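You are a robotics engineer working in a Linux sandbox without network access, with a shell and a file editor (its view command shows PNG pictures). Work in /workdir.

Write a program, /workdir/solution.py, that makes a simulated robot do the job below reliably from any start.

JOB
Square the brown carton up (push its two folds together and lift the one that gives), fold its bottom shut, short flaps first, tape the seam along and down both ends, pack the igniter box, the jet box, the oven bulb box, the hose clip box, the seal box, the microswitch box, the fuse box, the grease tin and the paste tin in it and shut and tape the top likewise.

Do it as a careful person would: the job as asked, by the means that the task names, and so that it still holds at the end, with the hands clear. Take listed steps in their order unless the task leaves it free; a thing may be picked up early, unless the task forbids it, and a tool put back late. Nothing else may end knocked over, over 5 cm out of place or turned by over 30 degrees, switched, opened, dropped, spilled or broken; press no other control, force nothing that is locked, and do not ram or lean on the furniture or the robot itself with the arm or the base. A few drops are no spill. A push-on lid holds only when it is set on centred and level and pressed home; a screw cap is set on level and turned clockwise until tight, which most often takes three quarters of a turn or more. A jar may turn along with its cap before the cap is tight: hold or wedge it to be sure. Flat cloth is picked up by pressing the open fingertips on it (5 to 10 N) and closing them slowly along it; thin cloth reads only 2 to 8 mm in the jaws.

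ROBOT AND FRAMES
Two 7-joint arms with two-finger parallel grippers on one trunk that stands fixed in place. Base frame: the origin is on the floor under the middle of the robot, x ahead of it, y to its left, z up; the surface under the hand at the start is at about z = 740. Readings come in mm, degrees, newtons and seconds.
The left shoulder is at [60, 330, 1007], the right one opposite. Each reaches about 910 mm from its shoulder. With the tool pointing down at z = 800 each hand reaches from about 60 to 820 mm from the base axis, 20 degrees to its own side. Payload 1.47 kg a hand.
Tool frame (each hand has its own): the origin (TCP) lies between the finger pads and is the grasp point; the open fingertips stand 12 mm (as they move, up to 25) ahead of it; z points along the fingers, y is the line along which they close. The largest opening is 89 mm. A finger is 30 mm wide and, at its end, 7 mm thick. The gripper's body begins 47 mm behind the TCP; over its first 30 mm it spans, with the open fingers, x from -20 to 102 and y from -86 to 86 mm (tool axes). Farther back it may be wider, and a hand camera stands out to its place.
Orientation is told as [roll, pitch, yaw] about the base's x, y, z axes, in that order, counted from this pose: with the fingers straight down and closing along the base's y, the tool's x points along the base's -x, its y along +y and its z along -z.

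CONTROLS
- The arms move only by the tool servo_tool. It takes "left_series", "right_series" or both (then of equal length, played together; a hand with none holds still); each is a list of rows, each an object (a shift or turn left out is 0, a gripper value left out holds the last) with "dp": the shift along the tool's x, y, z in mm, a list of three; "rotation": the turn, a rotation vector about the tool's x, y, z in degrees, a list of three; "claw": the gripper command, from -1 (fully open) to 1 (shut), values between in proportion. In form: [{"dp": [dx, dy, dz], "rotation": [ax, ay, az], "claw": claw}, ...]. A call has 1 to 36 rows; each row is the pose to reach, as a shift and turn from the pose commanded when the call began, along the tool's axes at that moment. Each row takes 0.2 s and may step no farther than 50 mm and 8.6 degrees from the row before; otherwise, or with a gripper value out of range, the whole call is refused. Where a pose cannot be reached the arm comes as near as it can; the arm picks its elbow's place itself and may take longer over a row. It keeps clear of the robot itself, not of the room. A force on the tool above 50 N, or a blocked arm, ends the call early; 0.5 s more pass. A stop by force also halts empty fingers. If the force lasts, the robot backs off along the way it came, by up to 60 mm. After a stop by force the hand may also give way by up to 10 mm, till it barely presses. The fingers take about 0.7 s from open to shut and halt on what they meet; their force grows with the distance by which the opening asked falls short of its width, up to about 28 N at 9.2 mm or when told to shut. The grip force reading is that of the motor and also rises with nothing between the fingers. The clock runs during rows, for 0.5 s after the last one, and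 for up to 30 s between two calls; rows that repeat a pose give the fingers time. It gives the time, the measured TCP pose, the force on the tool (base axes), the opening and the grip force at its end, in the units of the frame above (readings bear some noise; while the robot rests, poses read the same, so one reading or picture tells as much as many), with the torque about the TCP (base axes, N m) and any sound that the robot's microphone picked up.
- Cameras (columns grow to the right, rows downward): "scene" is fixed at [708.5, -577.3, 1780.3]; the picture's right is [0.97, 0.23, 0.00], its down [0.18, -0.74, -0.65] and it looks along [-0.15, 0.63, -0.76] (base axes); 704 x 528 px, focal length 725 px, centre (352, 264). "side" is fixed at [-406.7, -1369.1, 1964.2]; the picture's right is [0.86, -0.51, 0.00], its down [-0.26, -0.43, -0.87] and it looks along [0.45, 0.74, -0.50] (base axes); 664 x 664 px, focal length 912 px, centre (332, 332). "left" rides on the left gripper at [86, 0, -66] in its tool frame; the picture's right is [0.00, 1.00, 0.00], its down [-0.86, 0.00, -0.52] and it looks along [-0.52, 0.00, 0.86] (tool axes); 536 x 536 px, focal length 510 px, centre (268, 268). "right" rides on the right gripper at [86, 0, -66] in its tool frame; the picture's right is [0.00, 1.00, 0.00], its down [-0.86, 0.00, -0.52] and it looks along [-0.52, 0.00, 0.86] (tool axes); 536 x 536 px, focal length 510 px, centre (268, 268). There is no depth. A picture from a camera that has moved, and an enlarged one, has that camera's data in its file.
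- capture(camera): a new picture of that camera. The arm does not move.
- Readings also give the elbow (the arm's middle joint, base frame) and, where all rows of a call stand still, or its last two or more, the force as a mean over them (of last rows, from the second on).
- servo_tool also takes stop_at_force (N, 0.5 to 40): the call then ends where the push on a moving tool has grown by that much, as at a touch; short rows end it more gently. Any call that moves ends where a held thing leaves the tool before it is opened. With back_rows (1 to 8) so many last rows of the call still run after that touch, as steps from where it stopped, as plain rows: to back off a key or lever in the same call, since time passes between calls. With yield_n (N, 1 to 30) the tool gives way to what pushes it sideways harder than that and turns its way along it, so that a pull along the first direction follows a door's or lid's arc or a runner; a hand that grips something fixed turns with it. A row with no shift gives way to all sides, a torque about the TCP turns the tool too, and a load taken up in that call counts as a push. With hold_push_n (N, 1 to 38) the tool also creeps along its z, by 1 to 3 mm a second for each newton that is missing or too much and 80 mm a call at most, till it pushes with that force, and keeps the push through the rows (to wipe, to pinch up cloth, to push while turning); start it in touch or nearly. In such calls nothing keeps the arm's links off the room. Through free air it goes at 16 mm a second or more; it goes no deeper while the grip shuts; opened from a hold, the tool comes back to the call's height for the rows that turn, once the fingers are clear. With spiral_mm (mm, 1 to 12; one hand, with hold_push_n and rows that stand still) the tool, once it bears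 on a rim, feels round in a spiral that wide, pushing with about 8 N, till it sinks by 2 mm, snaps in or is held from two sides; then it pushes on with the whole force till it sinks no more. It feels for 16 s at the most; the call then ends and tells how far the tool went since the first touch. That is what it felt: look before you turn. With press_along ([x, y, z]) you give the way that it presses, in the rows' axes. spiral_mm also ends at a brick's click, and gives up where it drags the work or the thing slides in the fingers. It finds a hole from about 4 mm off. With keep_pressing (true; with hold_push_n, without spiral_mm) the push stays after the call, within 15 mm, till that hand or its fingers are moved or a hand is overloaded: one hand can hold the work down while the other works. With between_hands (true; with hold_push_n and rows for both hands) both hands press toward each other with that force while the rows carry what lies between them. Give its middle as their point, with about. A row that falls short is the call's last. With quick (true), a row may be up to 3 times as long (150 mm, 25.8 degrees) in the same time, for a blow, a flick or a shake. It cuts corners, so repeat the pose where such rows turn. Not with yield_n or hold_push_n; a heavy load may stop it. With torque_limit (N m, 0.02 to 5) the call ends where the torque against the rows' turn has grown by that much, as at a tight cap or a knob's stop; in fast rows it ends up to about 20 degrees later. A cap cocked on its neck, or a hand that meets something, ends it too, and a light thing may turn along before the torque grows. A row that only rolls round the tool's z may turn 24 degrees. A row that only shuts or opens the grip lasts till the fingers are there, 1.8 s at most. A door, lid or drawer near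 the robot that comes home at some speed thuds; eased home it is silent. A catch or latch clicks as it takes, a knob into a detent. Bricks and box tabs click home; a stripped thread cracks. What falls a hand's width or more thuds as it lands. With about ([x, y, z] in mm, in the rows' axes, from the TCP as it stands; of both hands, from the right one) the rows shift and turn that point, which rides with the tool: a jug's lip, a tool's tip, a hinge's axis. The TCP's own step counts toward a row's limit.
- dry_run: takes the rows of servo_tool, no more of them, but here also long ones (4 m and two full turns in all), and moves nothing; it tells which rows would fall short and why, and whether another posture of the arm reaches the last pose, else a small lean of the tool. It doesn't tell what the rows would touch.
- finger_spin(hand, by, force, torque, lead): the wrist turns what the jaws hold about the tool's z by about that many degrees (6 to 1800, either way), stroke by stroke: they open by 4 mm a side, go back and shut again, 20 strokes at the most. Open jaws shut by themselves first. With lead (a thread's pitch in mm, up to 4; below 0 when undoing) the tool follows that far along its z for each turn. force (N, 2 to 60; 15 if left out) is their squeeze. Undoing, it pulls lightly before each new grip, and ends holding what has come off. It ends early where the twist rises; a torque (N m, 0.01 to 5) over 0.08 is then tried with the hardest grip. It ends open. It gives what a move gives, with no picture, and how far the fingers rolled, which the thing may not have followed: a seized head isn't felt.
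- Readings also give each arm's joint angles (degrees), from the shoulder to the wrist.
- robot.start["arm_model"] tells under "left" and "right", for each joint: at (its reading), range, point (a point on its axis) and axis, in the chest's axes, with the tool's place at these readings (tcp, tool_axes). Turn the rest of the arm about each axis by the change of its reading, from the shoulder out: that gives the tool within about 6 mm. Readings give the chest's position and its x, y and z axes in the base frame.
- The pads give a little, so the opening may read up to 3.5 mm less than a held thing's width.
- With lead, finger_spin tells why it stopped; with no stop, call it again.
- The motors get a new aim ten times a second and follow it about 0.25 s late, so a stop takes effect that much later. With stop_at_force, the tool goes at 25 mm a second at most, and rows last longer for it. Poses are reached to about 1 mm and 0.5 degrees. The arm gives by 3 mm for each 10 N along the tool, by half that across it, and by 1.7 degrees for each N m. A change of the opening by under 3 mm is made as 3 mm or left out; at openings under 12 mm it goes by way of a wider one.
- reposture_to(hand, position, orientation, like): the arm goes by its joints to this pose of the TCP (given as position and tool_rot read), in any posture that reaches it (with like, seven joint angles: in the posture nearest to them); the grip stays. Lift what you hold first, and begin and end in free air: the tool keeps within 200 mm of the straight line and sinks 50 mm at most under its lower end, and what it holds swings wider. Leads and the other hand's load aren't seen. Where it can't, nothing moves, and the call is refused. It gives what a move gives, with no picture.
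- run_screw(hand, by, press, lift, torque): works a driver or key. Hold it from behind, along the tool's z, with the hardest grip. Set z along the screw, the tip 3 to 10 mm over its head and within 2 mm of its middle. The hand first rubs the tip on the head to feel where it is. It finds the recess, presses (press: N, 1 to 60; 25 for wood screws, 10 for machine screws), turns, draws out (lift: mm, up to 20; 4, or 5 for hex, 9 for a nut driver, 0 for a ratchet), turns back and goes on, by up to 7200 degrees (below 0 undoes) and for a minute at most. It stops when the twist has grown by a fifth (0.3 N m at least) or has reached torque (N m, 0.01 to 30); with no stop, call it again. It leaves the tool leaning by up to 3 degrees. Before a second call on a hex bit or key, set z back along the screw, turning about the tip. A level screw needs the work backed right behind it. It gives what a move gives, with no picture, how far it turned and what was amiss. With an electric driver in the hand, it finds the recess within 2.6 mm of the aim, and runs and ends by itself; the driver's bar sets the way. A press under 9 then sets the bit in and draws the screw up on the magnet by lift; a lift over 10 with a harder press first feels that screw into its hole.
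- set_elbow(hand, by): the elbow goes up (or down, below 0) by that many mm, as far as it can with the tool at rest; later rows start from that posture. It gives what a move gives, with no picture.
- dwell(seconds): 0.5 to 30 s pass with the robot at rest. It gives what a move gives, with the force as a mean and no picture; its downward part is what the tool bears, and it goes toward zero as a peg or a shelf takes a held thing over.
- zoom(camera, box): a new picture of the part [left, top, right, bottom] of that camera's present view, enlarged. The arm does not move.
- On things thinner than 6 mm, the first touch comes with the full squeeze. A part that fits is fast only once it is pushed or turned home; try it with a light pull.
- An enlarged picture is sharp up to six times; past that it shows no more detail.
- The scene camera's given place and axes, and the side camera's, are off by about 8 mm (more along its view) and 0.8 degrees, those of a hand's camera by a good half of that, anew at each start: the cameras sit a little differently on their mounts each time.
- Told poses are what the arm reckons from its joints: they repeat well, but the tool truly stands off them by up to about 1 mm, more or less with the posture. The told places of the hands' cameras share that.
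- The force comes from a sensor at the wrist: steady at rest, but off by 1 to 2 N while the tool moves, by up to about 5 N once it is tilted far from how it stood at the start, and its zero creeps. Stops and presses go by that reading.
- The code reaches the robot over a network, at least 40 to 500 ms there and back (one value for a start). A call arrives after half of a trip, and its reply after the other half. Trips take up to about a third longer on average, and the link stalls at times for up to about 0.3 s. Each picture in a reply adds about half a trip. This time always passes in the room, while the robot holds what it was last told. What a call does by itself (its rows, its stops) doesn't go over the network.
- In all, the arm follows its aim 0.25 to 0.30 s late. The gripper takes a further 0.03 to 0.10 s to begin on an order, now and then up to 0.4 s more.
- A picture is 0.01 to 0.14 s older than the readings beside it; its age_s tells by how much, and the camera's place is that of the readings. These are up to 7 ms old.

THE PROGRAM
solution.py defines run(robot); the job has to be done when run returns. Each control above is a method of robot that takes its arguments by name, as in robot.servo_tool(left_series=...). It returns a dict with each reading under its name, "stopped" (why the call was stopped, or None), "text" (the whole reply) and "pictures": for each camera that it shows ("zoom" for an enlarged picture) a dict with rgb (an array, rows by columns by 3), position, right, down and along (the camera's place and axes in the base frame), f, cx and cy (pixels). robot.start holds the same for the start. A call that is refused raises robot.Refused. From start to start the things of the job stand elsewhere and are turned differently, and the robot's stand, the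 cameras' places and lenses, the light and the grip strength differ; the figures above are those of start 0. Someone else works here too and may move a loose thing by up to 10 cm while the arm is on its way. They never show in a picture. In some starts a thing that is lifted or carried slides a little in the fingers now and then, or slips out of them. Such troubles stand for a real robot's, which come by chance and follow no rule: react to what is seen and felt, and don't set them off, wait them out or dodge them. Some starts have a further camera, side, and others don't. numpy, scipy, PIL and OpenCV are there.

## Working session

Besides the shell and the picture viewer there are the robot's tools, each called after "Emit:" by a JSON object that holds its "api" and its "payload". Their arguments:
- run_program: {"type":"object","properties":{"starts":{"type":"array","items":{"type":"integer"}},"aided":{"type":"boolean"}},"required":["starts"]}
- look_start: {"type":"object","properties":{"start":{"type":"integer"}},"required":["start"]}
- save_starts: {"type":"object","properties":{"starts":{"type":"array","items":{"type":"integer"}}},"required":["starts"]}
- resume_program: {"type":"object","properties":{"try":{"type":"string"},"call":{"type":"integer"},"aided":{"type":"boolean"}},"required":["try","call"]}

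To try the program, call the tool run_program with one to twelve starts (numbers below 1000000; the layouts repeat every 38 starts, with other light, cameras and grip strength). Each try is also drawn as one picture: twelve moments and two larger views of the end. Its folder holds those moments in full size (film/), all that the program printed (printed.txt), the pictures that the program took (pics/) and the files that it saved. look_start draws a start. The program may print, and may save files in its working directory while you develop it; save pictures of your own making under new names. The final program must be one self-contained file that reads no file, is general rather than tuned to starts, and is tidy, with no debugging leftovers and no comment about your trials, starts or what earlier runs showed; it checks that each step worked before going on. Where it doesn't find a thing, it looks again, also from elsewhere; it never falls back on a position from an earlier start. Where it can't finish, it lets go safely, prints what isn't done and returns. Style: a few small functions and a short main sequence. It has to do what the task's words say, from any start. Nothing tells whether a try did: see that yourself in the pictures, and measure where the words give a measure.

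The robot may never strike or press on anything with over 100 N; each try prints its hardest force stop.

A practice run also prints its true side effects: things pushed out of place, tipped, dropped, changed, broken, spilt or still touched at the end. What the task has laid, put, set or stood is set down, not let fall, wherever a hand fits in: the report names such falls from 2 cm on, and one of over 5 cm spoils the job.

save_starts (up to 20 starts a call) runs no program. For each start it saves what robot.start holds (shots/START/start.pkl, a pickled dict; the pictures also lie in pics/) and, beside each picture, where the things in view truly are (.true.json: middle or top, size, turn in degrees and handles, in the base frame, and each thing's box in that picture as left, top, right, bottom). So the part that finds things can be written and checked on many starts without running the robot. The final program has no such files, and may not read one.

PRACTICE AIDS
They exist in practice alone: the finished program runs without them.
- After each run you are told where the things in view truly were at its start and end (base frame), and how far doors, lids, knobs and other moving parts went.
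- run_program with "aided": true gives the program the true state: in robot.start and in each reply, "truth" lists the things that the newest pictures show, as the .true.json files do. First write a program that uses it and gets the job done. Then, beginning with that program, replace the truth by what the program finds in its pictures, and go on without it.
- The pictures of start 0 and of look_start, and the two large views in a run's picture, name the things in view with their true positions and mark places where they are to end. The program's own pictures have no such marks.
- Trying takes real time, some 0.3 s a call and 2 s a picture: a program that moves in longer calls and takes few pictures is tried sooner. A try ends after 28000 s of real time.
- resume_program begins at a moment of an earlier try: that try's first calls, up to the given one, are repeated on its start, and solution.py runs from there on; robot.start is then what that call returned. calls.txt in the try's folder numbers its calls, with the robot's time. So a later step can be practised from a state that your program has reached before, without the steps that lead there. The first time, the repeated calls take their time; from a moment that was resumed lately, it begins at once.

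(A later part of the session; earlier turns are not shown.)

View /workdir/v/m0.png

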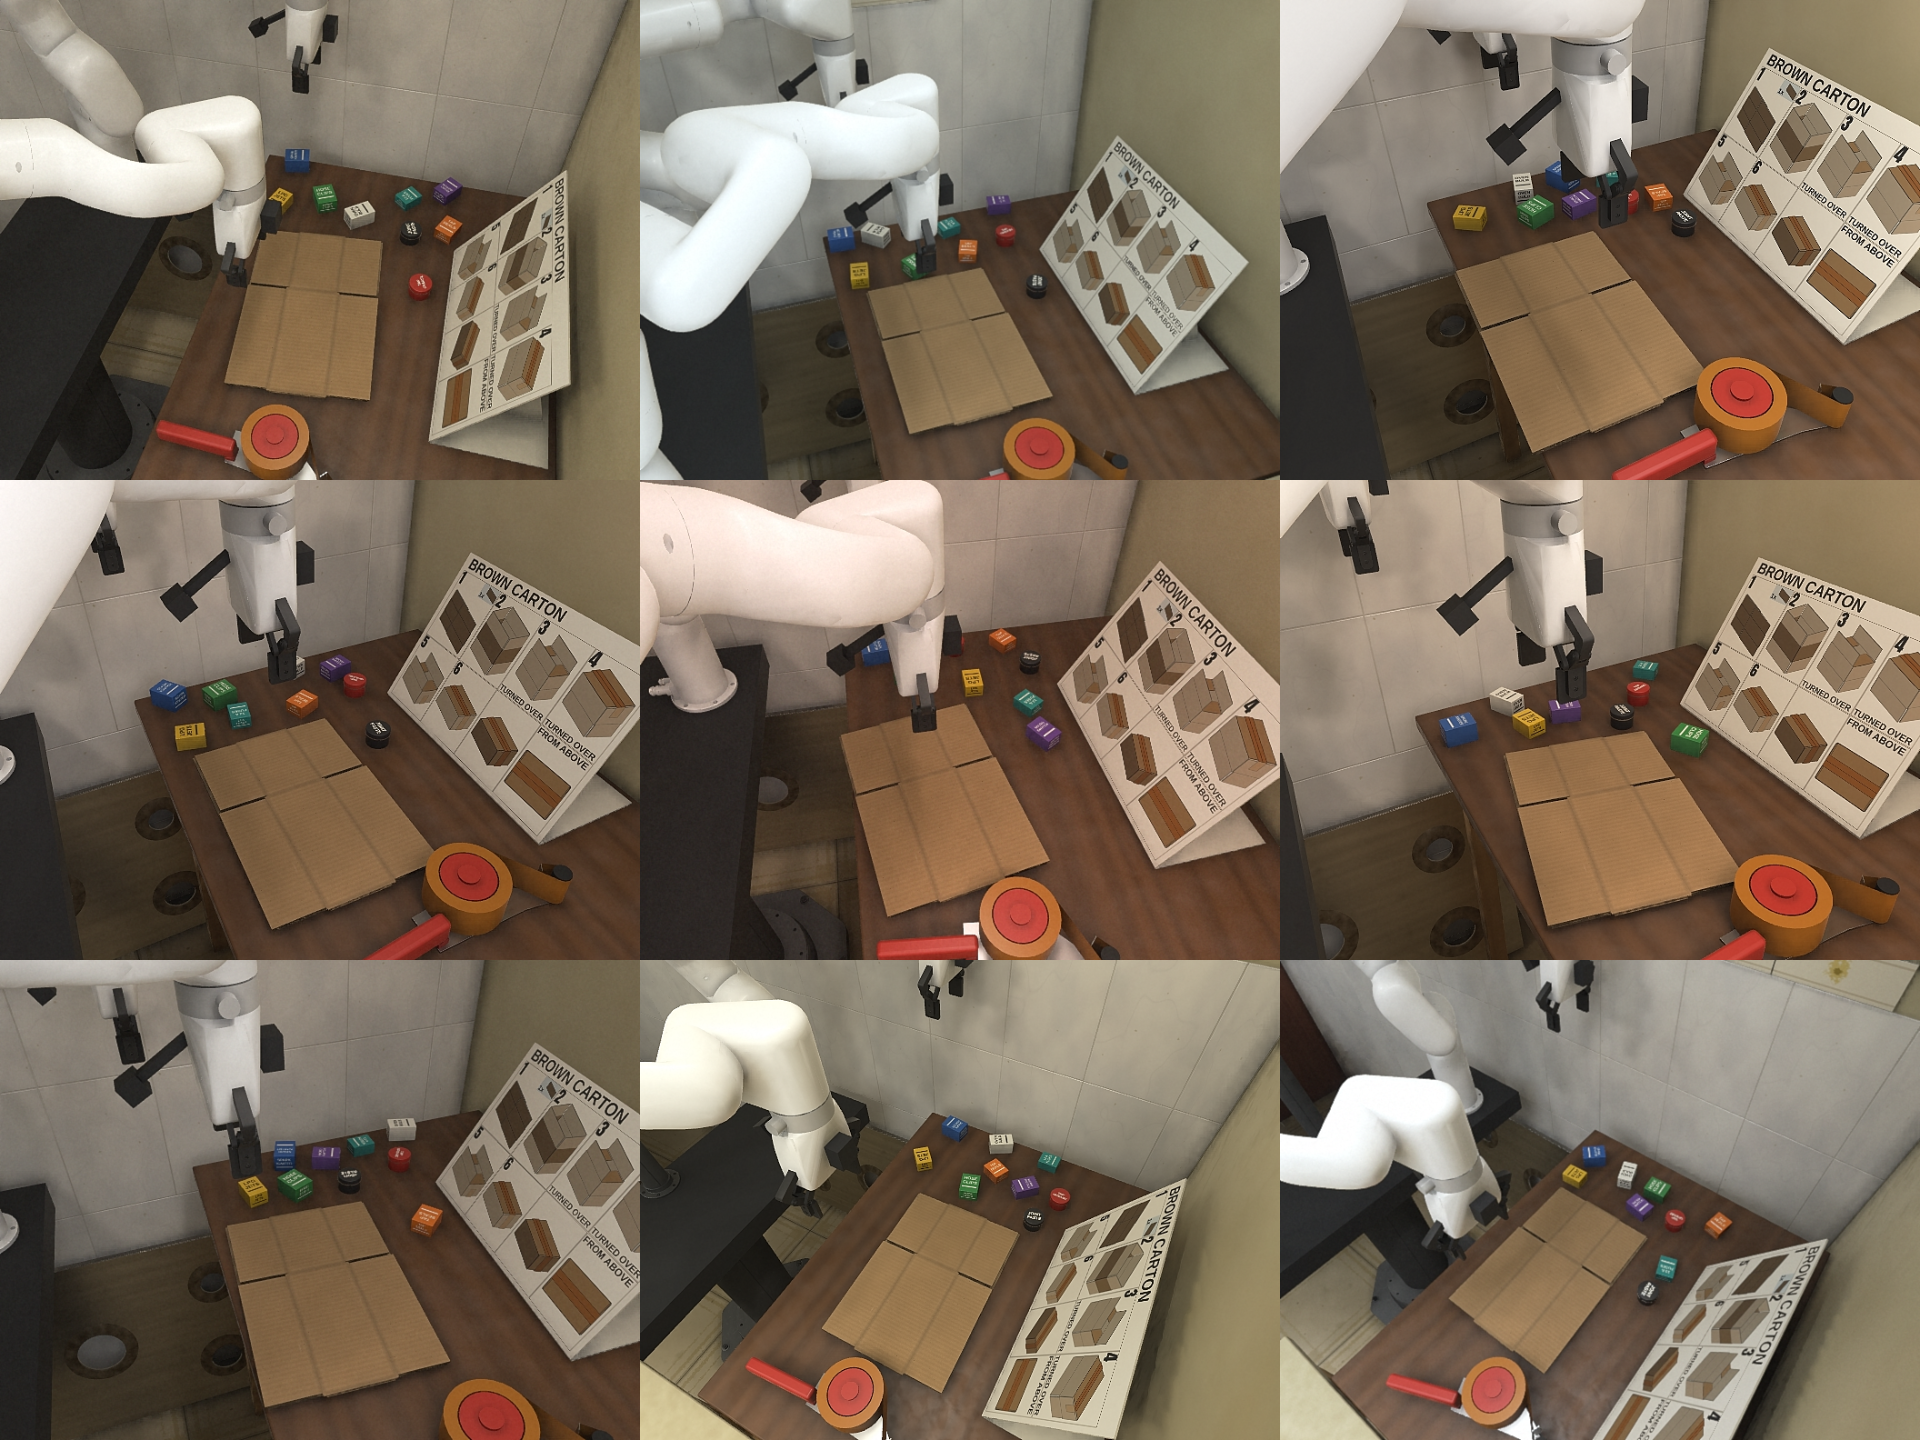

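View /workdir/v/m9.png

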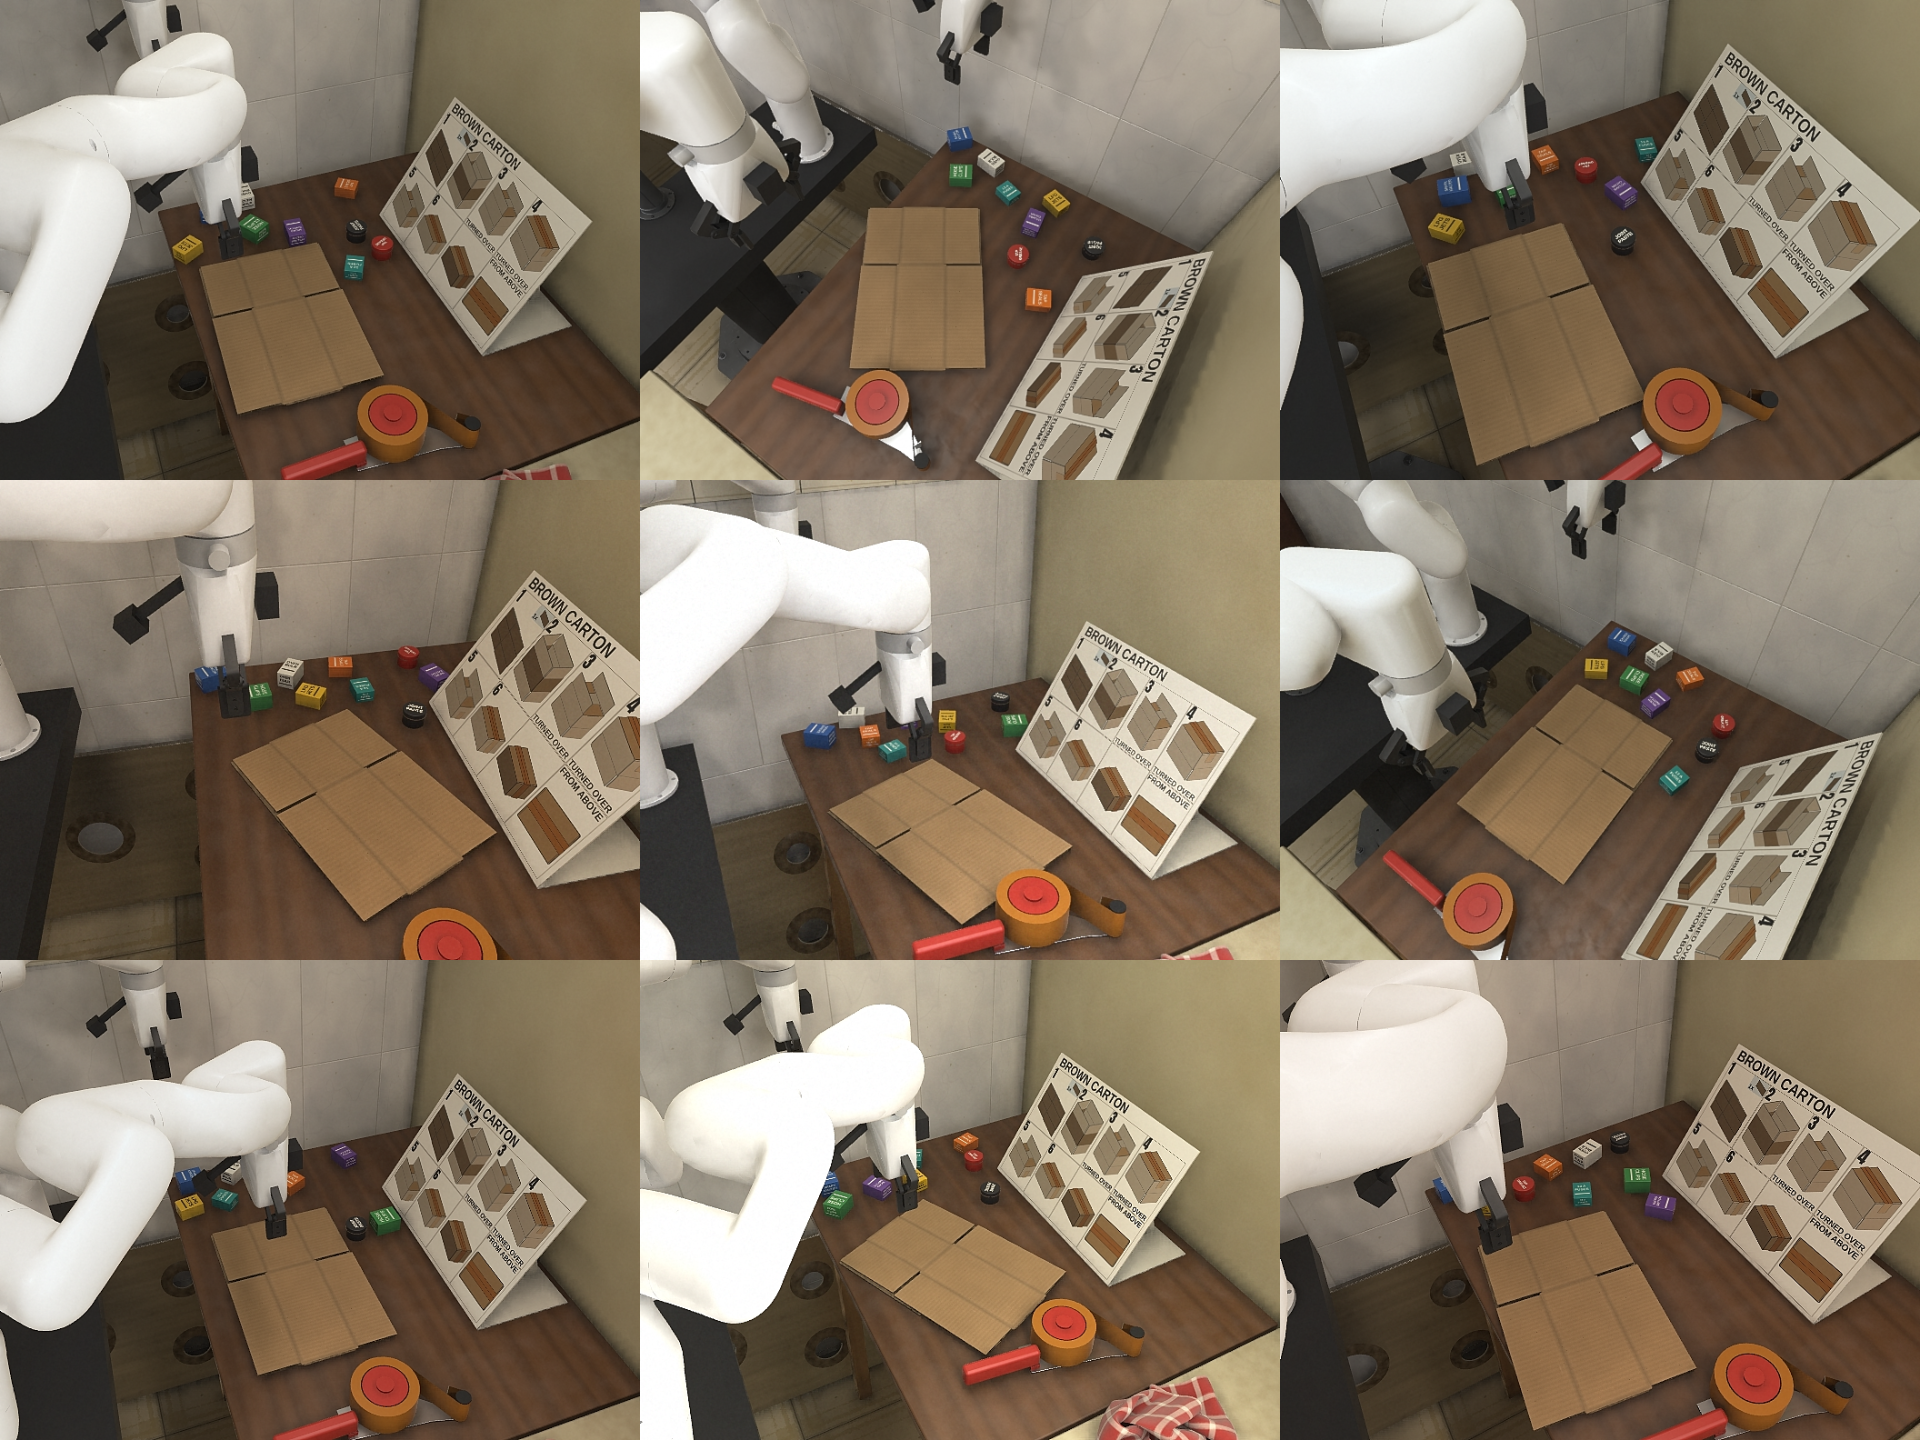

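```bash
cd /workdir; python3 -c "
import json,glob
seen={}
for i in range(38):
    for f in glob.glob(f'/workdir/shots/{i}/pics/*.true.json'):
        for t in json.load(open(f))['things']:
            if ('carton' in t['name'] or 'gun' in t['name']) and (t['name'] not in seen or 'gun' in t['name']):
                seen[t['name']]=1; print(i,t)
"
```

```text
0 {'name': 'brown carton', 'centre': [531.0, 194.0, 742.0], 'size': [220.0, 101.0, 4.0], 'yaw': -84.0, 'tilt': 0, 'foot_top_z': [740.0, 743.0]}
0 {'name': 'brown carton inside', 'top': [486.0, 189.0, 818.0], 'size': [208.0, 138.0], 'yaw': -84.0}
0 {'name': 'brown carton back bottom flap', 'centre': [458.0, 35.0, 751.0], 'handles': [[432.0, -3.0, 751.0]], 'moves': 'turns', 'axis': [0.11, -0.99, 0.0], 'pivot': [496.0, 39.0, 751.0], 'now': 0.0, 'shut_open': [90.0, 0.0], 'box': [285, 416, 370, 475]}
0 {'name': 'brown carton right bottom flap', 'centre': [466.0, 1.0, 744.0], 'handles': [[434.0, 21.0, 744.0]], 'moves': 'turns', 'axis': [-0.11, 0.99, -0.03], 'pivot': [504.0, 5.0, 744.0], 'now': -0.0, 'shut_open': [90.0, 0.0], 'box': [305, 445, 371, 476]}
0 {'name': 'brown carton back wall', 'centre': [547.0, 45.0, 751.0], 'moves': 'turns', 'axis': [-0.99, -0.11, 0.0], 'pivot': [558.0, -65.0, 749.0], 'now': 178.0, 'shut_open': [90.0, 0.0], 'box': [310, 401, 407, 463]}
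0 {'name': 'brown carton right wall', 'centre': [550.0, 10.0, 744.0], 'moves': 'turns', 'axis': [-0.99, -0.11, 0.0], 'pivot': [542.0, 84.0, 743.0], 'now': 2.0, 'shut_open': [90.0, 0.0], 'box': [372, 447, 405, 464]}
0 {'name': 'brown carton back top flap', 'centre': [635.0, 54.0, 751.0], 'handles': [[665.0, 57.0, 751.0]], 'moves': 'turns', 'axis': [-0.11, 0.99, 0.0], 'pivot': [597.0, 50.0, 751.0], 'now': 0.0, 'shut_open': [90.0, 0.0], 'box': [346, 391, 430, 445]}
1 {'name': 'brown carton front bottom flap', 'centre': [435.0, 95.0, 742.0], 'handles': [[405.0, 131.0, 742.0]], 'moves': 'turns', 'axis': [0.0, 1.0, 0.0], 'pivot': [473.0, 95.0, 742.0], 'now': 0.0, 'shut_open': [90.0, 0.0], 'box': [170, 306, 219, 395]}
2 {'name': 'brown carton right top flap', 'centre': [539.0, -97.0, 744.0], 'handles': [[569.0, -97.0, 744.0]], 'moves': 'turns', 'axis': [-0.01, -1.0, 0.03], 'pivot': [501.0, -97.0, 744.0], 'now': -0.0, 'shut_open': [90.0, 0.0], 'box': [356, 452, 380, 461]}
4 {'name': 'brown carton left wall', 'centre': [458.0, 100.0, 748.0], 'moves': 'turns', 'axis': [-0.99, -0.16, 0.0], 'pivot': [470.0, 26.0, 749.0], 'now': 2.0, 'shut_open': [90.0, 0.0], 'box': [284, 325, 345, 385]}
7 {'name': 'brown carton left bottom flap', 'centre': [497.0, 191.0, 748.0], 'handles': [[468.0, 166.0, 749.0]], 'moves': 'turns', 'axis': [0.02, -1.0, 0.03], 'pivot': [536.0, 192.0, 748.0], 'now': 0.0, 'shut_open': [90.0, 0.0], 'box': [284, 418, 410, 487]}
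8 {'name': 'red tape gun', 'centre': [684.0, -204.0, 769.0], 'size': [307.0, 125.0, 58.0], 'yaw': 22.0, 'tilt': 0, 'foot_top_z': [740.0, 798.0], 'handles': [[604.0, -255.0, 769.0]], 'box': [382, 105, 579, 212]}
8 {'name': 'red tape gun', 'centre': [684.0, -204.0, 769.0], 'size': [307.0, 125.0, 58.0], 'yaw': 22.0, 'tilt': 0, 'foot_top_z': [740.0, 798.0], 'handles': [[604.0, -255.0, 769.0]], 'box': [117, 437, 294, 528]}
8 {'name': 'red tape gun', 'centre': [684.0, -204.0, 769.0], 'size': [307.0, 125.0, 58.0], 'yaw': 22.0, 'tilt': 0, 'foot_top_z': [740.0, 798.0], 'handles': [[604.0, -255.0, 769.0]], 'box': [0, 221, 138, 439]}
8 {'name': 'red tape gun', 'centre': [684.0, -204.0, 769.0], 'size': [307.0, 125.0, 58.0], 'yaw': 22.0, 'tilt': 0, 'foot_top_z': [740.0, 798.0], 'handles': [[604.0, -255.0, 769.0]]}
10 {'name': 'brown carton left top flap', 'centre': [526.0, 317.0, 748.0], 'handles': [[551.0, 333.0, 748.0]], 'moves': 'turns', 'axis': [-0.56, 0.83, -0.03], 'pivot': [494.0, 296.0, 748.0], 'now': 0.0, 'shut_open': [90.0, 0.0], 'box': [285, 384, 310, 396]}
14 {'name': 'red tape gun', 'centre': [538.0, -135.0, 769.0], 'size': [307.0, 125.0, 58.0], 'yaw': 0.0, 'tilt': 0, 'foot_top_z': [740.0, 798.0], 'handles': [[444.0, -152.0, 769.0]], 'box': [557, 477, 599, 573]}
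14 {'name': 'red tape gun', 'centre': [538.0, -135.0, 769.0], 'size': [307.0, 125.0, 58.0], 'yaw': 0.0, 'tilt': 0, 'foot_top_z': [740.0, 798.0], 'handles': [[444.0, -152.0, 769.0]], 'box': [113, 407, 261, 528]}
14 {'name': 'red tape gun', 'centre': [538.0, -135.0, 769.0], 'size': [307.0, 125.0, 58.0], 'yaw': 0.0, 'tilt': 0, 'foot_top_z': [740.0, 798.0], 'handles': [[444.0, -152.0, 769.0]], 'box': [0, 0, 174, 391]}
14 {'name': 'red tape gun', 'centre': [538.0, -135.0, 769.0], 'size': [307.0, 125.0, 58.0], 'yaw': 0.0, 'tilt': 0, 'foot_top_z': [740.0, 798.0], 'handles': [[444.0, -152.0, 769.0]]}
21 {'name': 'red tape gun', 'centre': [529.0, -134.0, 769.0], 'size': [307.0, 125.0, 58.0], 'yaw': -3.0, 'tilt': 0, 'foot_top_z': [740.0, 798.0], 'handles': [[435.0, -146.0, 769.0]], 'box': [576, 179, 664, 347]}
21 {'name': 'red tape gun', 'centre': [529.0, -134.0, 769.0], 'size': [307.0, 125.0, 58.0], 'yaw': -3.0, 'tilt': 0, 'foot_top_z': [740.0, 798.0], 'handles': [[435.0, -146.0, 769.0]], 'box': [88, 461, 310, 528]}
21 {'name': 'red tape gun', 'centre': [529.0, -134.0, 769.0], 'size': [307.0, 125.0, 58.0], 'yaw': -3.0, 'tilt': 0, 'foot_top_z': [740.0, 798.0], 'handles': [[435.0, -146.0, 769.0]], 'box': [0, 0, 167, 402]}
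21 {'name': 'red tape gun', 'centre': [529.0, -134.0, 769.0], 'size': [307.0, 125.0, 58.0], 'yaw': -3.0, 'tilt': 0, 'foot_top_z': [740.0, 798.0], 'handles': [[435.0, -146.0, 769.0]]}
23 {'name': 'red tape gun', 'centre': [516.0, -130.0, 769.0], 'size': [307.0, 125.0, 58.0], 'yaw': -3.0, 'tilt': 0, 'foot_top_z': [740.0, 798.0], 'handles': [[421.0, -143.0, 769.0]], 'box': [226, 461, 434, 536]}
23 {'name': 'red tape gun', 'centre': [516.0, -130.0, 769.0], 'size': [307.0, 125.0, 58.0], 'yaw': -3.0, 'tilt': 0, 'foot_top_z': [740.0, 798.0], 'handles': [[421.0, -143.0, 769.0]], 'box': [234, 438, 554, 528]}
23 {'name': 'red tape gun', 'centre': [516.0, -130.0, 769.0], 'size': [307.0, 125.0, 58.0], 'yaw': -3.0, 'tilt': 0, 'foot_top_z': [740.0, 798.0], 'handles': [[421.0, -143.0, 769.0]], 'box': [8, 0, 176, 318]}
23 {'name': 'red tape gun', 'centre': [516.0, -130.0, 769.0], 'size': [307.0, 125.0, 58.0], 'yaw': -3.0, 'tilt': 0, 'foot_top_z': [740.0, 798.0], 'handles': [[421.0, -143.0, 769.0]]}
```

```bash
cd /workdir; mkdir -p dev; cat > dev/base.py <<'EOF'
import numpy as np, cv2, json, time
from scipy.spatial.transform import Rotation as Rot

DOWN = np.diag([-1.0, 1.0, -1.0])
def rpy_to_R(rpy):
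    return Rot.from_euler('xyz', rpy, degrees=True).as_matrix() @ DOWN
def R_to_rpy(R):
    return Rot.from_matrix(R @ DOWN.T).as_euler('xyz', degrees=True)
def Rz(a): return Rot.from_euler('z', a, degrees=True).as_matrix()
def Ry(a): return Rot.from_euler('y', a, degrees=True).as_matrix()
def Rx(a): return Rot.from_euler('x', a, degrees=True).as_matrix()
def V(*a): return np.array(a, float)

class Bot:
    def __init__(s, robot):
        s.r = robot; s.last = robot.start
        s.cmd = {h: s.pose(h) for h in ('left', 'right')}
    def pose(s, h):
        return np.array(s.last[h + '_position'], float), rpy_to_R(s.last[h + '_tool_rot'])
    def interp(s, a, b, n):
        rv = Rot.from_matrix(b[1] @ a[1].T).as_rotvec()
        return [(a[0] + (b[0] - a[0]) * k / n, Rot.from_rotvec(rv * k / n).as_matrix() @ a[1]) for k in range(1, n + 1)]
    def nsteps(s, a, b, step, turn):
        ang = np.degrees(Rot.from_matrix(b[1] @ a[1].T).magnitude())
        return max(1, int(np.ceil(max(np.linalg.norm(b[0] - a[0]) / step, ang / turn))))
    def play(s, paths, claw=None, **kw):
        n = max(len(p) for p in paths.values())
        for i in range(0, n, 36):
            args = {}
            for h, path in paths.items():
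                path = list(path) + [path[-1]] * (n - len(path))
                p0, R0 = s.cmd[h]
                rows = [dict(dp=(R0.T @ (p - p0)).tolist(), rotation=Rot.from_matrix(R0.T @ R).as_rotvec(degrees=True).tolist()) for p, R in path[i:i + 36]]
                if claw and h in claw:
                    for r in rows: r['claw'] = claw[h]
                args[h + '_series'] = rows
                s.cmd[h] = path[i:i + 36][-1]
            s.last = s.r.servo_tool(**args, **kw)
            if s.last['stopped']:
                print('stopped:', s.last['stopped'])
                for h in paths: s.cmd[h] = s.pose(h)
                break
        return s.last
    def move(s, step=40, turn=8, claw=None, opts={}, **goals):
        goals = {h: (np.array(g[0], float), s.cmd[h][1] if g[1] is None else g[1]) for h, g in goals.items()}
        n = max(s.nsteps(s.cmd[h], g, step, turn) for h, g in goals.items())
        return s.play({h: s.interp(s.cmd[h], g, n) for h, g in goals.items()}, claw, **opts)
EOF
cat dev/base.py > solution.py; cat >> solution.py <<'EOF'

def run(robot):
    b = Bot(robot)
    for t in robot.start['truth']['things'] if isinstance(robot.start['truth'], dict) else robot.start['truth']: print(t)
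    r = b.move(right=(V(560, 60, 1000), Ry(-35) @ DOWN))
    print(r['text']); print(r.keys(), r['pictures'].keys())
    r = robot.capture(camera='right'); print(r['text'])
    robot.zoom(camera='right', box=[0,0,268,268])
    robot.zoom(camera='right', box=[268,0,536,268])
    r = b.move(right=(V(520, -200, 1000), Ry(20) @ DOWN)); print(r['text'])
    r = robot.capture(camera='right')
    for t in r['truth']: print(t)
    r = b.move(right=(V(600, -300, 900), Rz(90) @ Ry(-15) @ DOWN)); print(r['text'])
    r = robot.capture(camera='right')
    r = robot.capture(camera='scene')
EOF
```

```text
(no output)
```

Emit:
{"api": "run_program", "payload": {"starts": [0], "aided": true}}

```text
start 0: the program ran to its end; ended at 9 s after 9 calls; force stops 0; side effects: none; picture: runs/003_start0/film.png
truly, at the start (base frame, mm): brown carton middle [531.0, 194.0, 742.0], turned -84.0 degrees; igniter box middle [415.0, 498.0, 758.0], turned 102.0 degrees; brown carton inside top [486.0, 189.0, 818.0], turned -84.0 degrees; jet box middle [410.0, 366.0, 754.0], turned -19.0 degrees; oven bulb box middle [585.0, 366.0, 757.0], turned 128.0 degrees; hose clip box middle [502.0, 397.0, 756.0], turned 27.0 degrees; seal box middle [772.0, 372.0, 753.0], turned -25.0 degrees; microswitch box middle [759.0, 484.0, 755.0], turned 145.0 degrees; fuse box middle [678.0, 444.0, 752.0], turned 139.0 degrees; grease tin middle [735.0, 207.0, 756.0], turned 112.0 degrees; paste tin middle [697.0, 341.0, 756.0], turned 111.0 degrees; brown carton back bottom flap middle [458.0, 35.0, 751.0], turned to 0.0 degrees (shut 90.0, open 0.0); brown carton right bottom flap middle [466.0, 1.0, 744.0], turned to -0.0 degrees (shut 90.0, open 0.0); brown carton back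 wall middle [547.0, 45.0, 751.0], turned to 178.0 degrees (shut 90.0, open 0.0); brown carton right wall middle [550.0, 10.0, 744.0], turned to 2.0 degrees (shut 90.0, open 0.0); brown carton back top flap middle [635.0, 54.0, 751.0], turned to 0.0 degrees (shut 90.0, open 0.0)
truly, at the end (base frame, mm): brown carton middle [531.0, 194.0, 742.0], turned -84.0 degrees; igniter box middle [415.0, 498.0, 758.0], turned 102.0 degrees; brown carton inside top [486.0, 189.0, 818.0], turned -84.0 degrees; jet box middle [410.0, 366.0, 754.0], turned -19.0 degrees; oven bulb box middle [585.0, 366.0, 757.0], turned 128.0 degrees; hose clip box middle [502.0, 397.0, 756.0], turned 27.0 degrees; seal box middle [772.0, 372.0, 753.0], turned -25.0 degrees; microswitch box middle [759.0, 484.0, 755.0], turned 145.0 degrees; fuse box middle [678.0, 444.0, 752.0], turned 139.0 degrees; grease tin middle [735.0, 207.0, 756.0], turned 112.0 degrees; paste tin middle [697.0, 341.0, 756.0], turned 111.0 degrees; red tape gun middle [514.0, -174.0, 769.0], turned -2.0 degrees; checked tea towel middle [655.0, -380.0, 761.0], its own corners [[512.0, -380.0, 741.0], [668.0, -444.0, 741.0], [753.0, -315.0, 741.0], [618.0, -337.0, 744.0]], 22% lying open; brown carton right wall middle [550.0, 10.0, 744.0], turned to 2.0 degrees (shut 90.0, open 0.0); brown carton right bottom flap middle [466.0, 1.0, 744.0], turned to -0.0 degrees (shut 90.0, open 0.0); brown carton right top flap middle [635.0, 19.0, 744.0], turned to -0.0 degrees (shut 90.0, open 0.0)
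truly, parts that move: brown carton back bottom flap turns from 90 (shut) to 0 (open) degrees: 0 at the start, 0 to 0 on the way, 0 at the end; brown carton right bottom flap turns from 90 (shut) to 0 (open) degrees: -0 at the start, -0 to -0 on the way, -0 at the end; brown carton back wall turns from 90 (shut) to 0 (open) degrees: 178 at the start, 178 to 178 on the way, 178 at the end; brown carton right wall turns from 90 (shut) to 0 (open) degrees: 2 at the start, 2 to 2 on the way, 2 at the end; brown carton back top flap turns from 90 (shut) to 0 (open) degrees: 0 at the start, 0 to 0 on the way, 0 at the end; brown carton right top flap turns from 90 (shut) to 0 (open) degrees: -0 at the start, -0 to -0 on the way, -0 at the end
'yaw': 145.0, 'tilt': 0, 'foot_top_z': [740.0, 770.0]}
{'name': 'fuse box', 'centre': [678.0, 444.0, 752.0], 'size': [36.0, 46.0, 24.0], 'yaw': 139.0, 'tilt': 0, 'foot_top_z': [740.0, 764.0]}
{'name': 'grease tin', 'centre': [735.0, 207.0, 756.0], 'size': [44.0, 44.0, 32.0], 'yaw': 112.0, 'tilt': 0, 'foot_top_z': [740.0, 772.0]}
{'name': 'paste tin', 'centre': [697.0, 341.0, 756.0], 'size': [44.0, 44.0, 32.0], 'yaw': 111.0, 'tilt': 0, 'foot_top_z': [740.0, 772.0]}
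{'name': 'red tape gun', 'centre': [514.0, -174.0, 769.0], 'size': [307.0, 125.0, 58.0], 'yaw': -2.0, 'tilt': 0, 'foot_top_z': [740.0, 798.0], 'handles': [[421.0, -189.0, 769.0]]}
{'name': 'checked tea towel', 'centre': [655.0, -380.0, 761.0], 'corners': [[549.0, -450.0, 748.0], [739.0, -453.0, 754.0], [794.0, -326.0, 752.0], [512.0, -380.0, 741.0]], 'top_z': 813.0, 'own_corners': [[512.0, -380.0, 741.0], [668.0, -444.0, 741.0], [753.0, -315.0, 741.0], [618.0, -337.0, 744.0]], 'lies_open': 0.22}
{'name': 'brown carton right bottom flap', 'centre': [466.0, 1.0, 744.0], 'handles': [[434.0, 21.0, 744.0]], 'moves': 'turns', 'axis': [-0.11, 0.99, -0.03], 'pivot': [504.0, 5.0, 744.0], 'now': -0.0, 'shut_open': [90.0, 0.0]}
{'name': 'brown carton right wall', 'centre': [550.0, 10.0, 744.0], 'moves': 'turns', 'axis': [-0.99, -0.11, 0.0], 'pivot': [542.0, 84.0, 743.0], 'now': 2.0, 'shut_open': [90.0, 0.0]}
{'name': 'brown carton back bottom flap', 'centre': [458.0, 35.0, 751.0], 'handles': [[432.0, -3.0, 751.0]], 'moves': 'turns', 'axis': [0.11, -0.99, 0.0], 'pivot': [496.0, 39.0, 751.0], 'now': 0.0, 'shut_open': [90.0, 0.0]}
time_s: 8.1
left_position: [448.9, 457.0, 1032.2]
left_tool_rot: [0.3, 0.0, -0.1]
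left_wrist_force: [0.1, 0.1, -0.1]
left_torque: [-0.03, 0.0, 0.0]
left_grip_width: 88.8
left_grasp_force: 0.1
left_joint angles: [-57.3, -16.8, 34.7, 120.2, 9.6, 73.8, 153.4]
left_elbow: [62.1, 276.8, 1300.1]
right_position: [563.7, -254.9, 944.7]
right_tool_rot: [6.9, 0.2, 50.3]
right_wrist_force: [-0.2, 0.0, -0.2]
right_torque: [0.0, -0.02, 0.0]
right_grip_width: 88.8
right_grasp_force: 0.1
right_joint angles: [-40.9, 101.8, 129.1, 97.6, -90.0, 129.7, -175.3]
right_elbow: [308.9, -491.0, 980.1]
right hand out of reach, approached as far as the arm can: row 7 (row 7: joint 7 at its end (1 is at the shoulder); short by 4.0 mm and 3.0 degrees)
right joints allow a turn about the tool's z of: [350.0, 0.0]
chest position: [-0.1, -0.0, 1007.0]
chest axes: [[1.0, 0.0, 0.0], [0.0, 1.0, 0.0], [0.0, 0.0, 1.0]]
```

```bash
cd /workdir; ls -R runs/003_start0; cat runs/003_start0/calls.txt; grep -v "^{" runs/003_start0/printed.txt | head -70
```

```text
runs/003_start0:
calls.txt
film
film.png
pics
printed.txt
solution.py

runs/003_start0/film:
00_0s.png
01_0s.png
02_8s.png
03_8s.png
04_8s.png
05_8s.png
06_9s.png
07_9s.png
08_9s.png
09_9s.png
10_9s.png
11_9s.png

runs/003_start0/pics:
000_left.json
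000_left.png
000_right.json
000_right.png
000_scene.json
000_scene.png
000_side.json
000_side.png
002_right.json
002_right.png
003_zoom.json
003_zoom.png
004_zoom.json
004_zoom.png
006_right.json
006_right.png
009_right.json
009_right.png
010_scene.json
010_scene.png
1 1.7 s servo_tool
2 1.9 s capture
3 2.1 s zoom
4 2.4 s zoom
5 4.8 s servo_tool
6 5.0 s capture
7 8.1 s servo_tool
8 8.3 s capture
9 8.6 s capture
time_s: 1.7
left_position: [448.9, 457.0, 1032.2]
left_tool_rot: [0.3, 0.0, -0.1]
left_wrist_force: [-0.2, 0.3, 0.2]
left_torque: [-0.05, -0.03, 0.01]
left_grip_width: 88.8
left_grasp_force: 0.0
left_joint angles: [-57.3, -16.8, 34.7, 120.2, 9.6, 73.8, 153.4]
left_elbow: [62.1, 276.8, 1300.1]
right_position: [559.2, 59.9, 999.8]
right_tool_rot: [0.0, -35.1, -0.3]
right_wrist_force: [-0.6, -0.2, 0.4]
right_torque: [0.02, -0.02, 0.03]
right_grip_width: 88.8
right_grasp_force: 0.1
right_joint angles: [39.1, 14.5, 5.2, 103.5, -38.8, 42.1, -111.1]
right_elbow: [153.0, -248.0, 1277.9]
right joints allow a turn about the tool's z of: [340.0, -60.0]
chest position: [-0.2, -0.0, 1007.0]
chest axes: [[1.0, 0.0, 0.0001], [0.0, 1.0, 0.0], [-0.0001, 0.0, 1.0]]
dict_keys(['stopped', 'text', 'time_s', 'left_position', 'left_tool_rot', 'left_wrist_force', 'left_torque', 'left_grip_width', 'left_grasp_force', 'left_joint angles', 'left_elbow', 'right_position', 'right_tool_rot', 'right_wrist_force', 'right_torque', 'right_grip_width', 'right_grasp_force', 'right_joint angles', 'right_elbow', "right joints allow a turn about the tool's z of", 'chest position', 'chest axes', 'truth', 'pictures']) dict_keys([])
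taken
time_s: 4.8
left_position: [449.1, 456.8, 1032.1]
left_tool_rot: [0.3, 0.0, -0.1]
left_wrist_force: [0.0, -0.1, 0.0]
left_torque: [0.01, 0.0, 0.0]
left_grip_width: 88.8
left_grasp_force: 0.1
left_joint angles: [-57.3, -16.8, 34.7, 120.3, 9.6, 73.8, 153.4]
left_elbow: [62.1, 276.8, 1300.1]
right_position: [519.7, -200.7, 1000.1]
right_tool_rot: [0.2, 20.0, 0.2]
right_wrist_force: [0.0, 0.3, -0.2]
right_torque: [-0.05, 0.02, 0.01]
right_grip_width: 88.8
right_grasp_force: 0.0
right_joint angles: [12.1, 17.1, 1.5, 87.9, 4.3, 94.4, -167.1]
right_elbow: [193.0, -300.0, 1272.0]
right joints allow a turn about the tool's z of: [350.0, -10.0]
chest position: [0.0, -0.0, 1007.0]
chest axes: [[1.0, -0.0001, -0.0001], [0.0001, 1.0, 0.0], [0.0001, 0.0, 1.0]]
time_s: 8.1
left_position: [448.9, 457.0, 1032.2]
left_tool_rot: [0.3, 0.0, -0.1]
left_wrist_force: [0.1, 0.1, -0.1]
left_torque: [-0.03, 0.0, 0.0]
left_grip_width: 88.8
left_grasp_force: 0.1
left_joint angles: [-57.3, -16.8, 34.7, 120.2, 9.6, 73.8, 153.4]
left_elbow: [62.1, 276.8, 1300.1]
right_position: [563.7, -254.9, 944.7]
right_tool_rot: [6.9, 0.2, 50.3]
right_wrist_force: [-0.2, 0.0, -0.2]
right_torque: [0.0, -0.02, 0.0]
right_grip_width: 88.8
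right_grasp_force: 0.1
right_joint angles: [-40.9, 101.8, 129.1, 97.6, -90.0, 129.7, -175.3]
right_elbow: [308.9, -491.0, 980.1]
right hand out of reach, approached as far as the arm can: row 7 (row 7: joint 7 at its end (1 is at the shoulder); short by 4.0 mm and 3.0 degrees)
right joints allow a turn about the tool's z of: [350.0, 0.0]
chest position: [-0.1, -0.0, 1007.0]
chest axes: [[1.0, 0.0, 0.0], [0.0, 1.0, 0.0], [0.0, 0.0, 1.0]]
```

View /workdir/runs/003_start0/film.png

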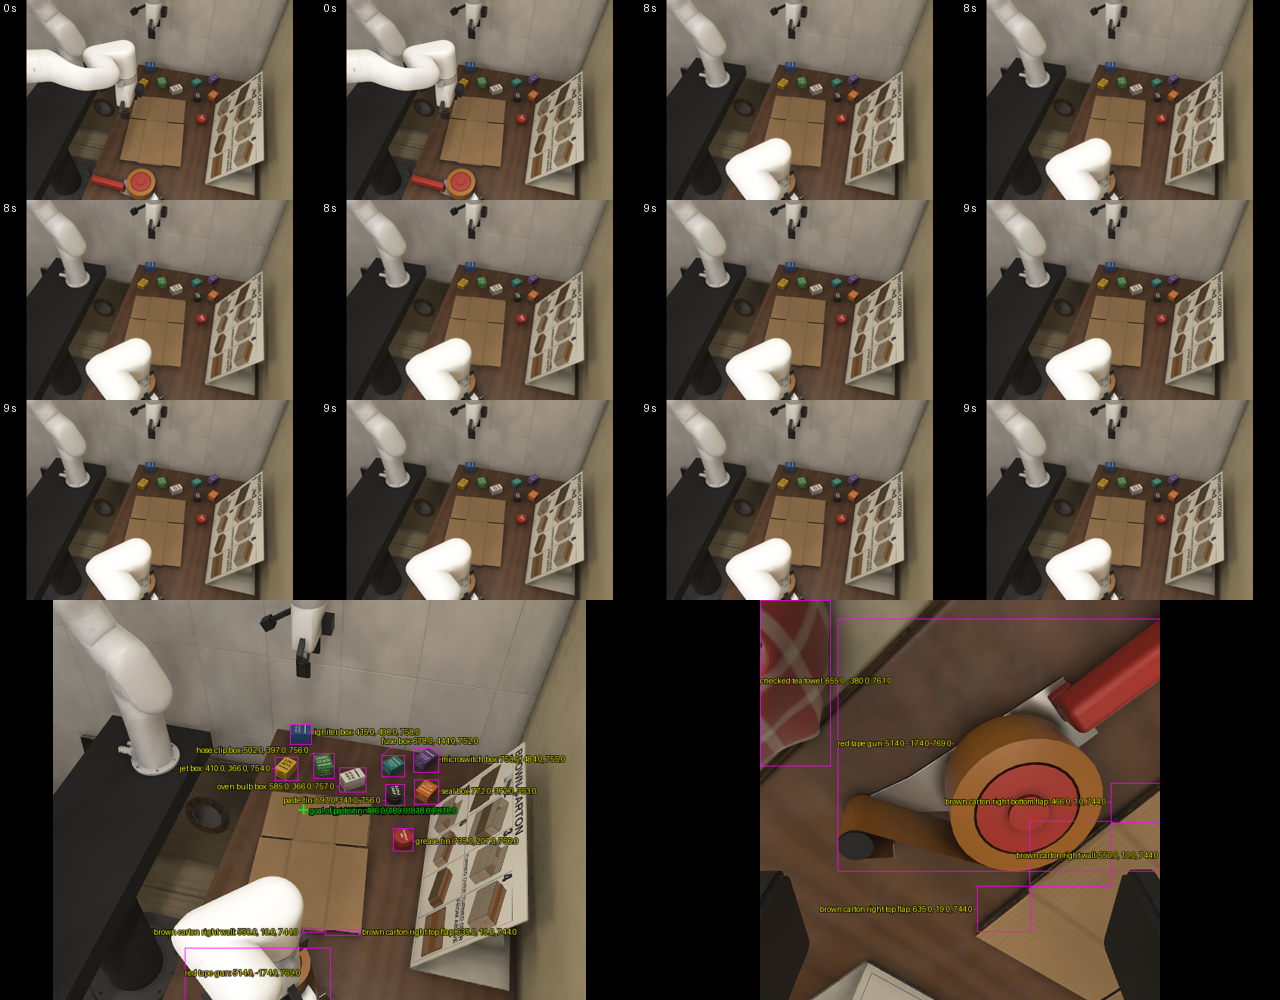

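```bash
cd /workdir; cat > dev/mont.py <<'EOF'
import sys, cv2, numpy as np
# usage: mont.py out cols cellw files...
out, cols, w = sys.argv[1], int(sys.argv[2]), int(sys.argv[3])
ims=[]
for f in sys.argv[4:]:
    im=cv2.imread(f)
    if im is None: continue
    h=int(im.shape[0]*w/im.shape[1]); im=cv2.resize(im,(w,h),interpolation=cv2.INTER_AREA if w<im.shape[1] else cv2.INTER_CUBIC)
    lab=f.split('/')[-1][:-4]
    if f.startswith('runs/') and len(set(x.split('/')[1] for x in sys.argv[4:] if x.startswith('runs/')))>1: lab=f.split('/')[1]+' '+lab
    cv2.putText(im,lab,(3,14),0,0.45,(0,0,0),3); cv2.putText(im,lab,(3,14),0,0.45,(0,255,255),1)
    ims.append(im)
rows=[]
for i in range(0,len(ims),cols):
    sub=ims[i:i+cols]; H=max(x.shape[0] for x in sub)
    sub=[np.pad(x,((0,H-x.shape[0]),(0,0),(0,0))) for x in sub]
    while len(sub)<cols: sub.append(np.zeros((H,w,3),np.uint8))
    rows.append(np.hstack(sub))
cv2.imwrite(out,np.vstack(rows))
EOF
python3 dev/mont.py v/a.png 2 800 runs/003_start0/pics/00{2,6,9}_right.png runs/003_start0/pics/003_zoom.png
```

```text
(no output)
```

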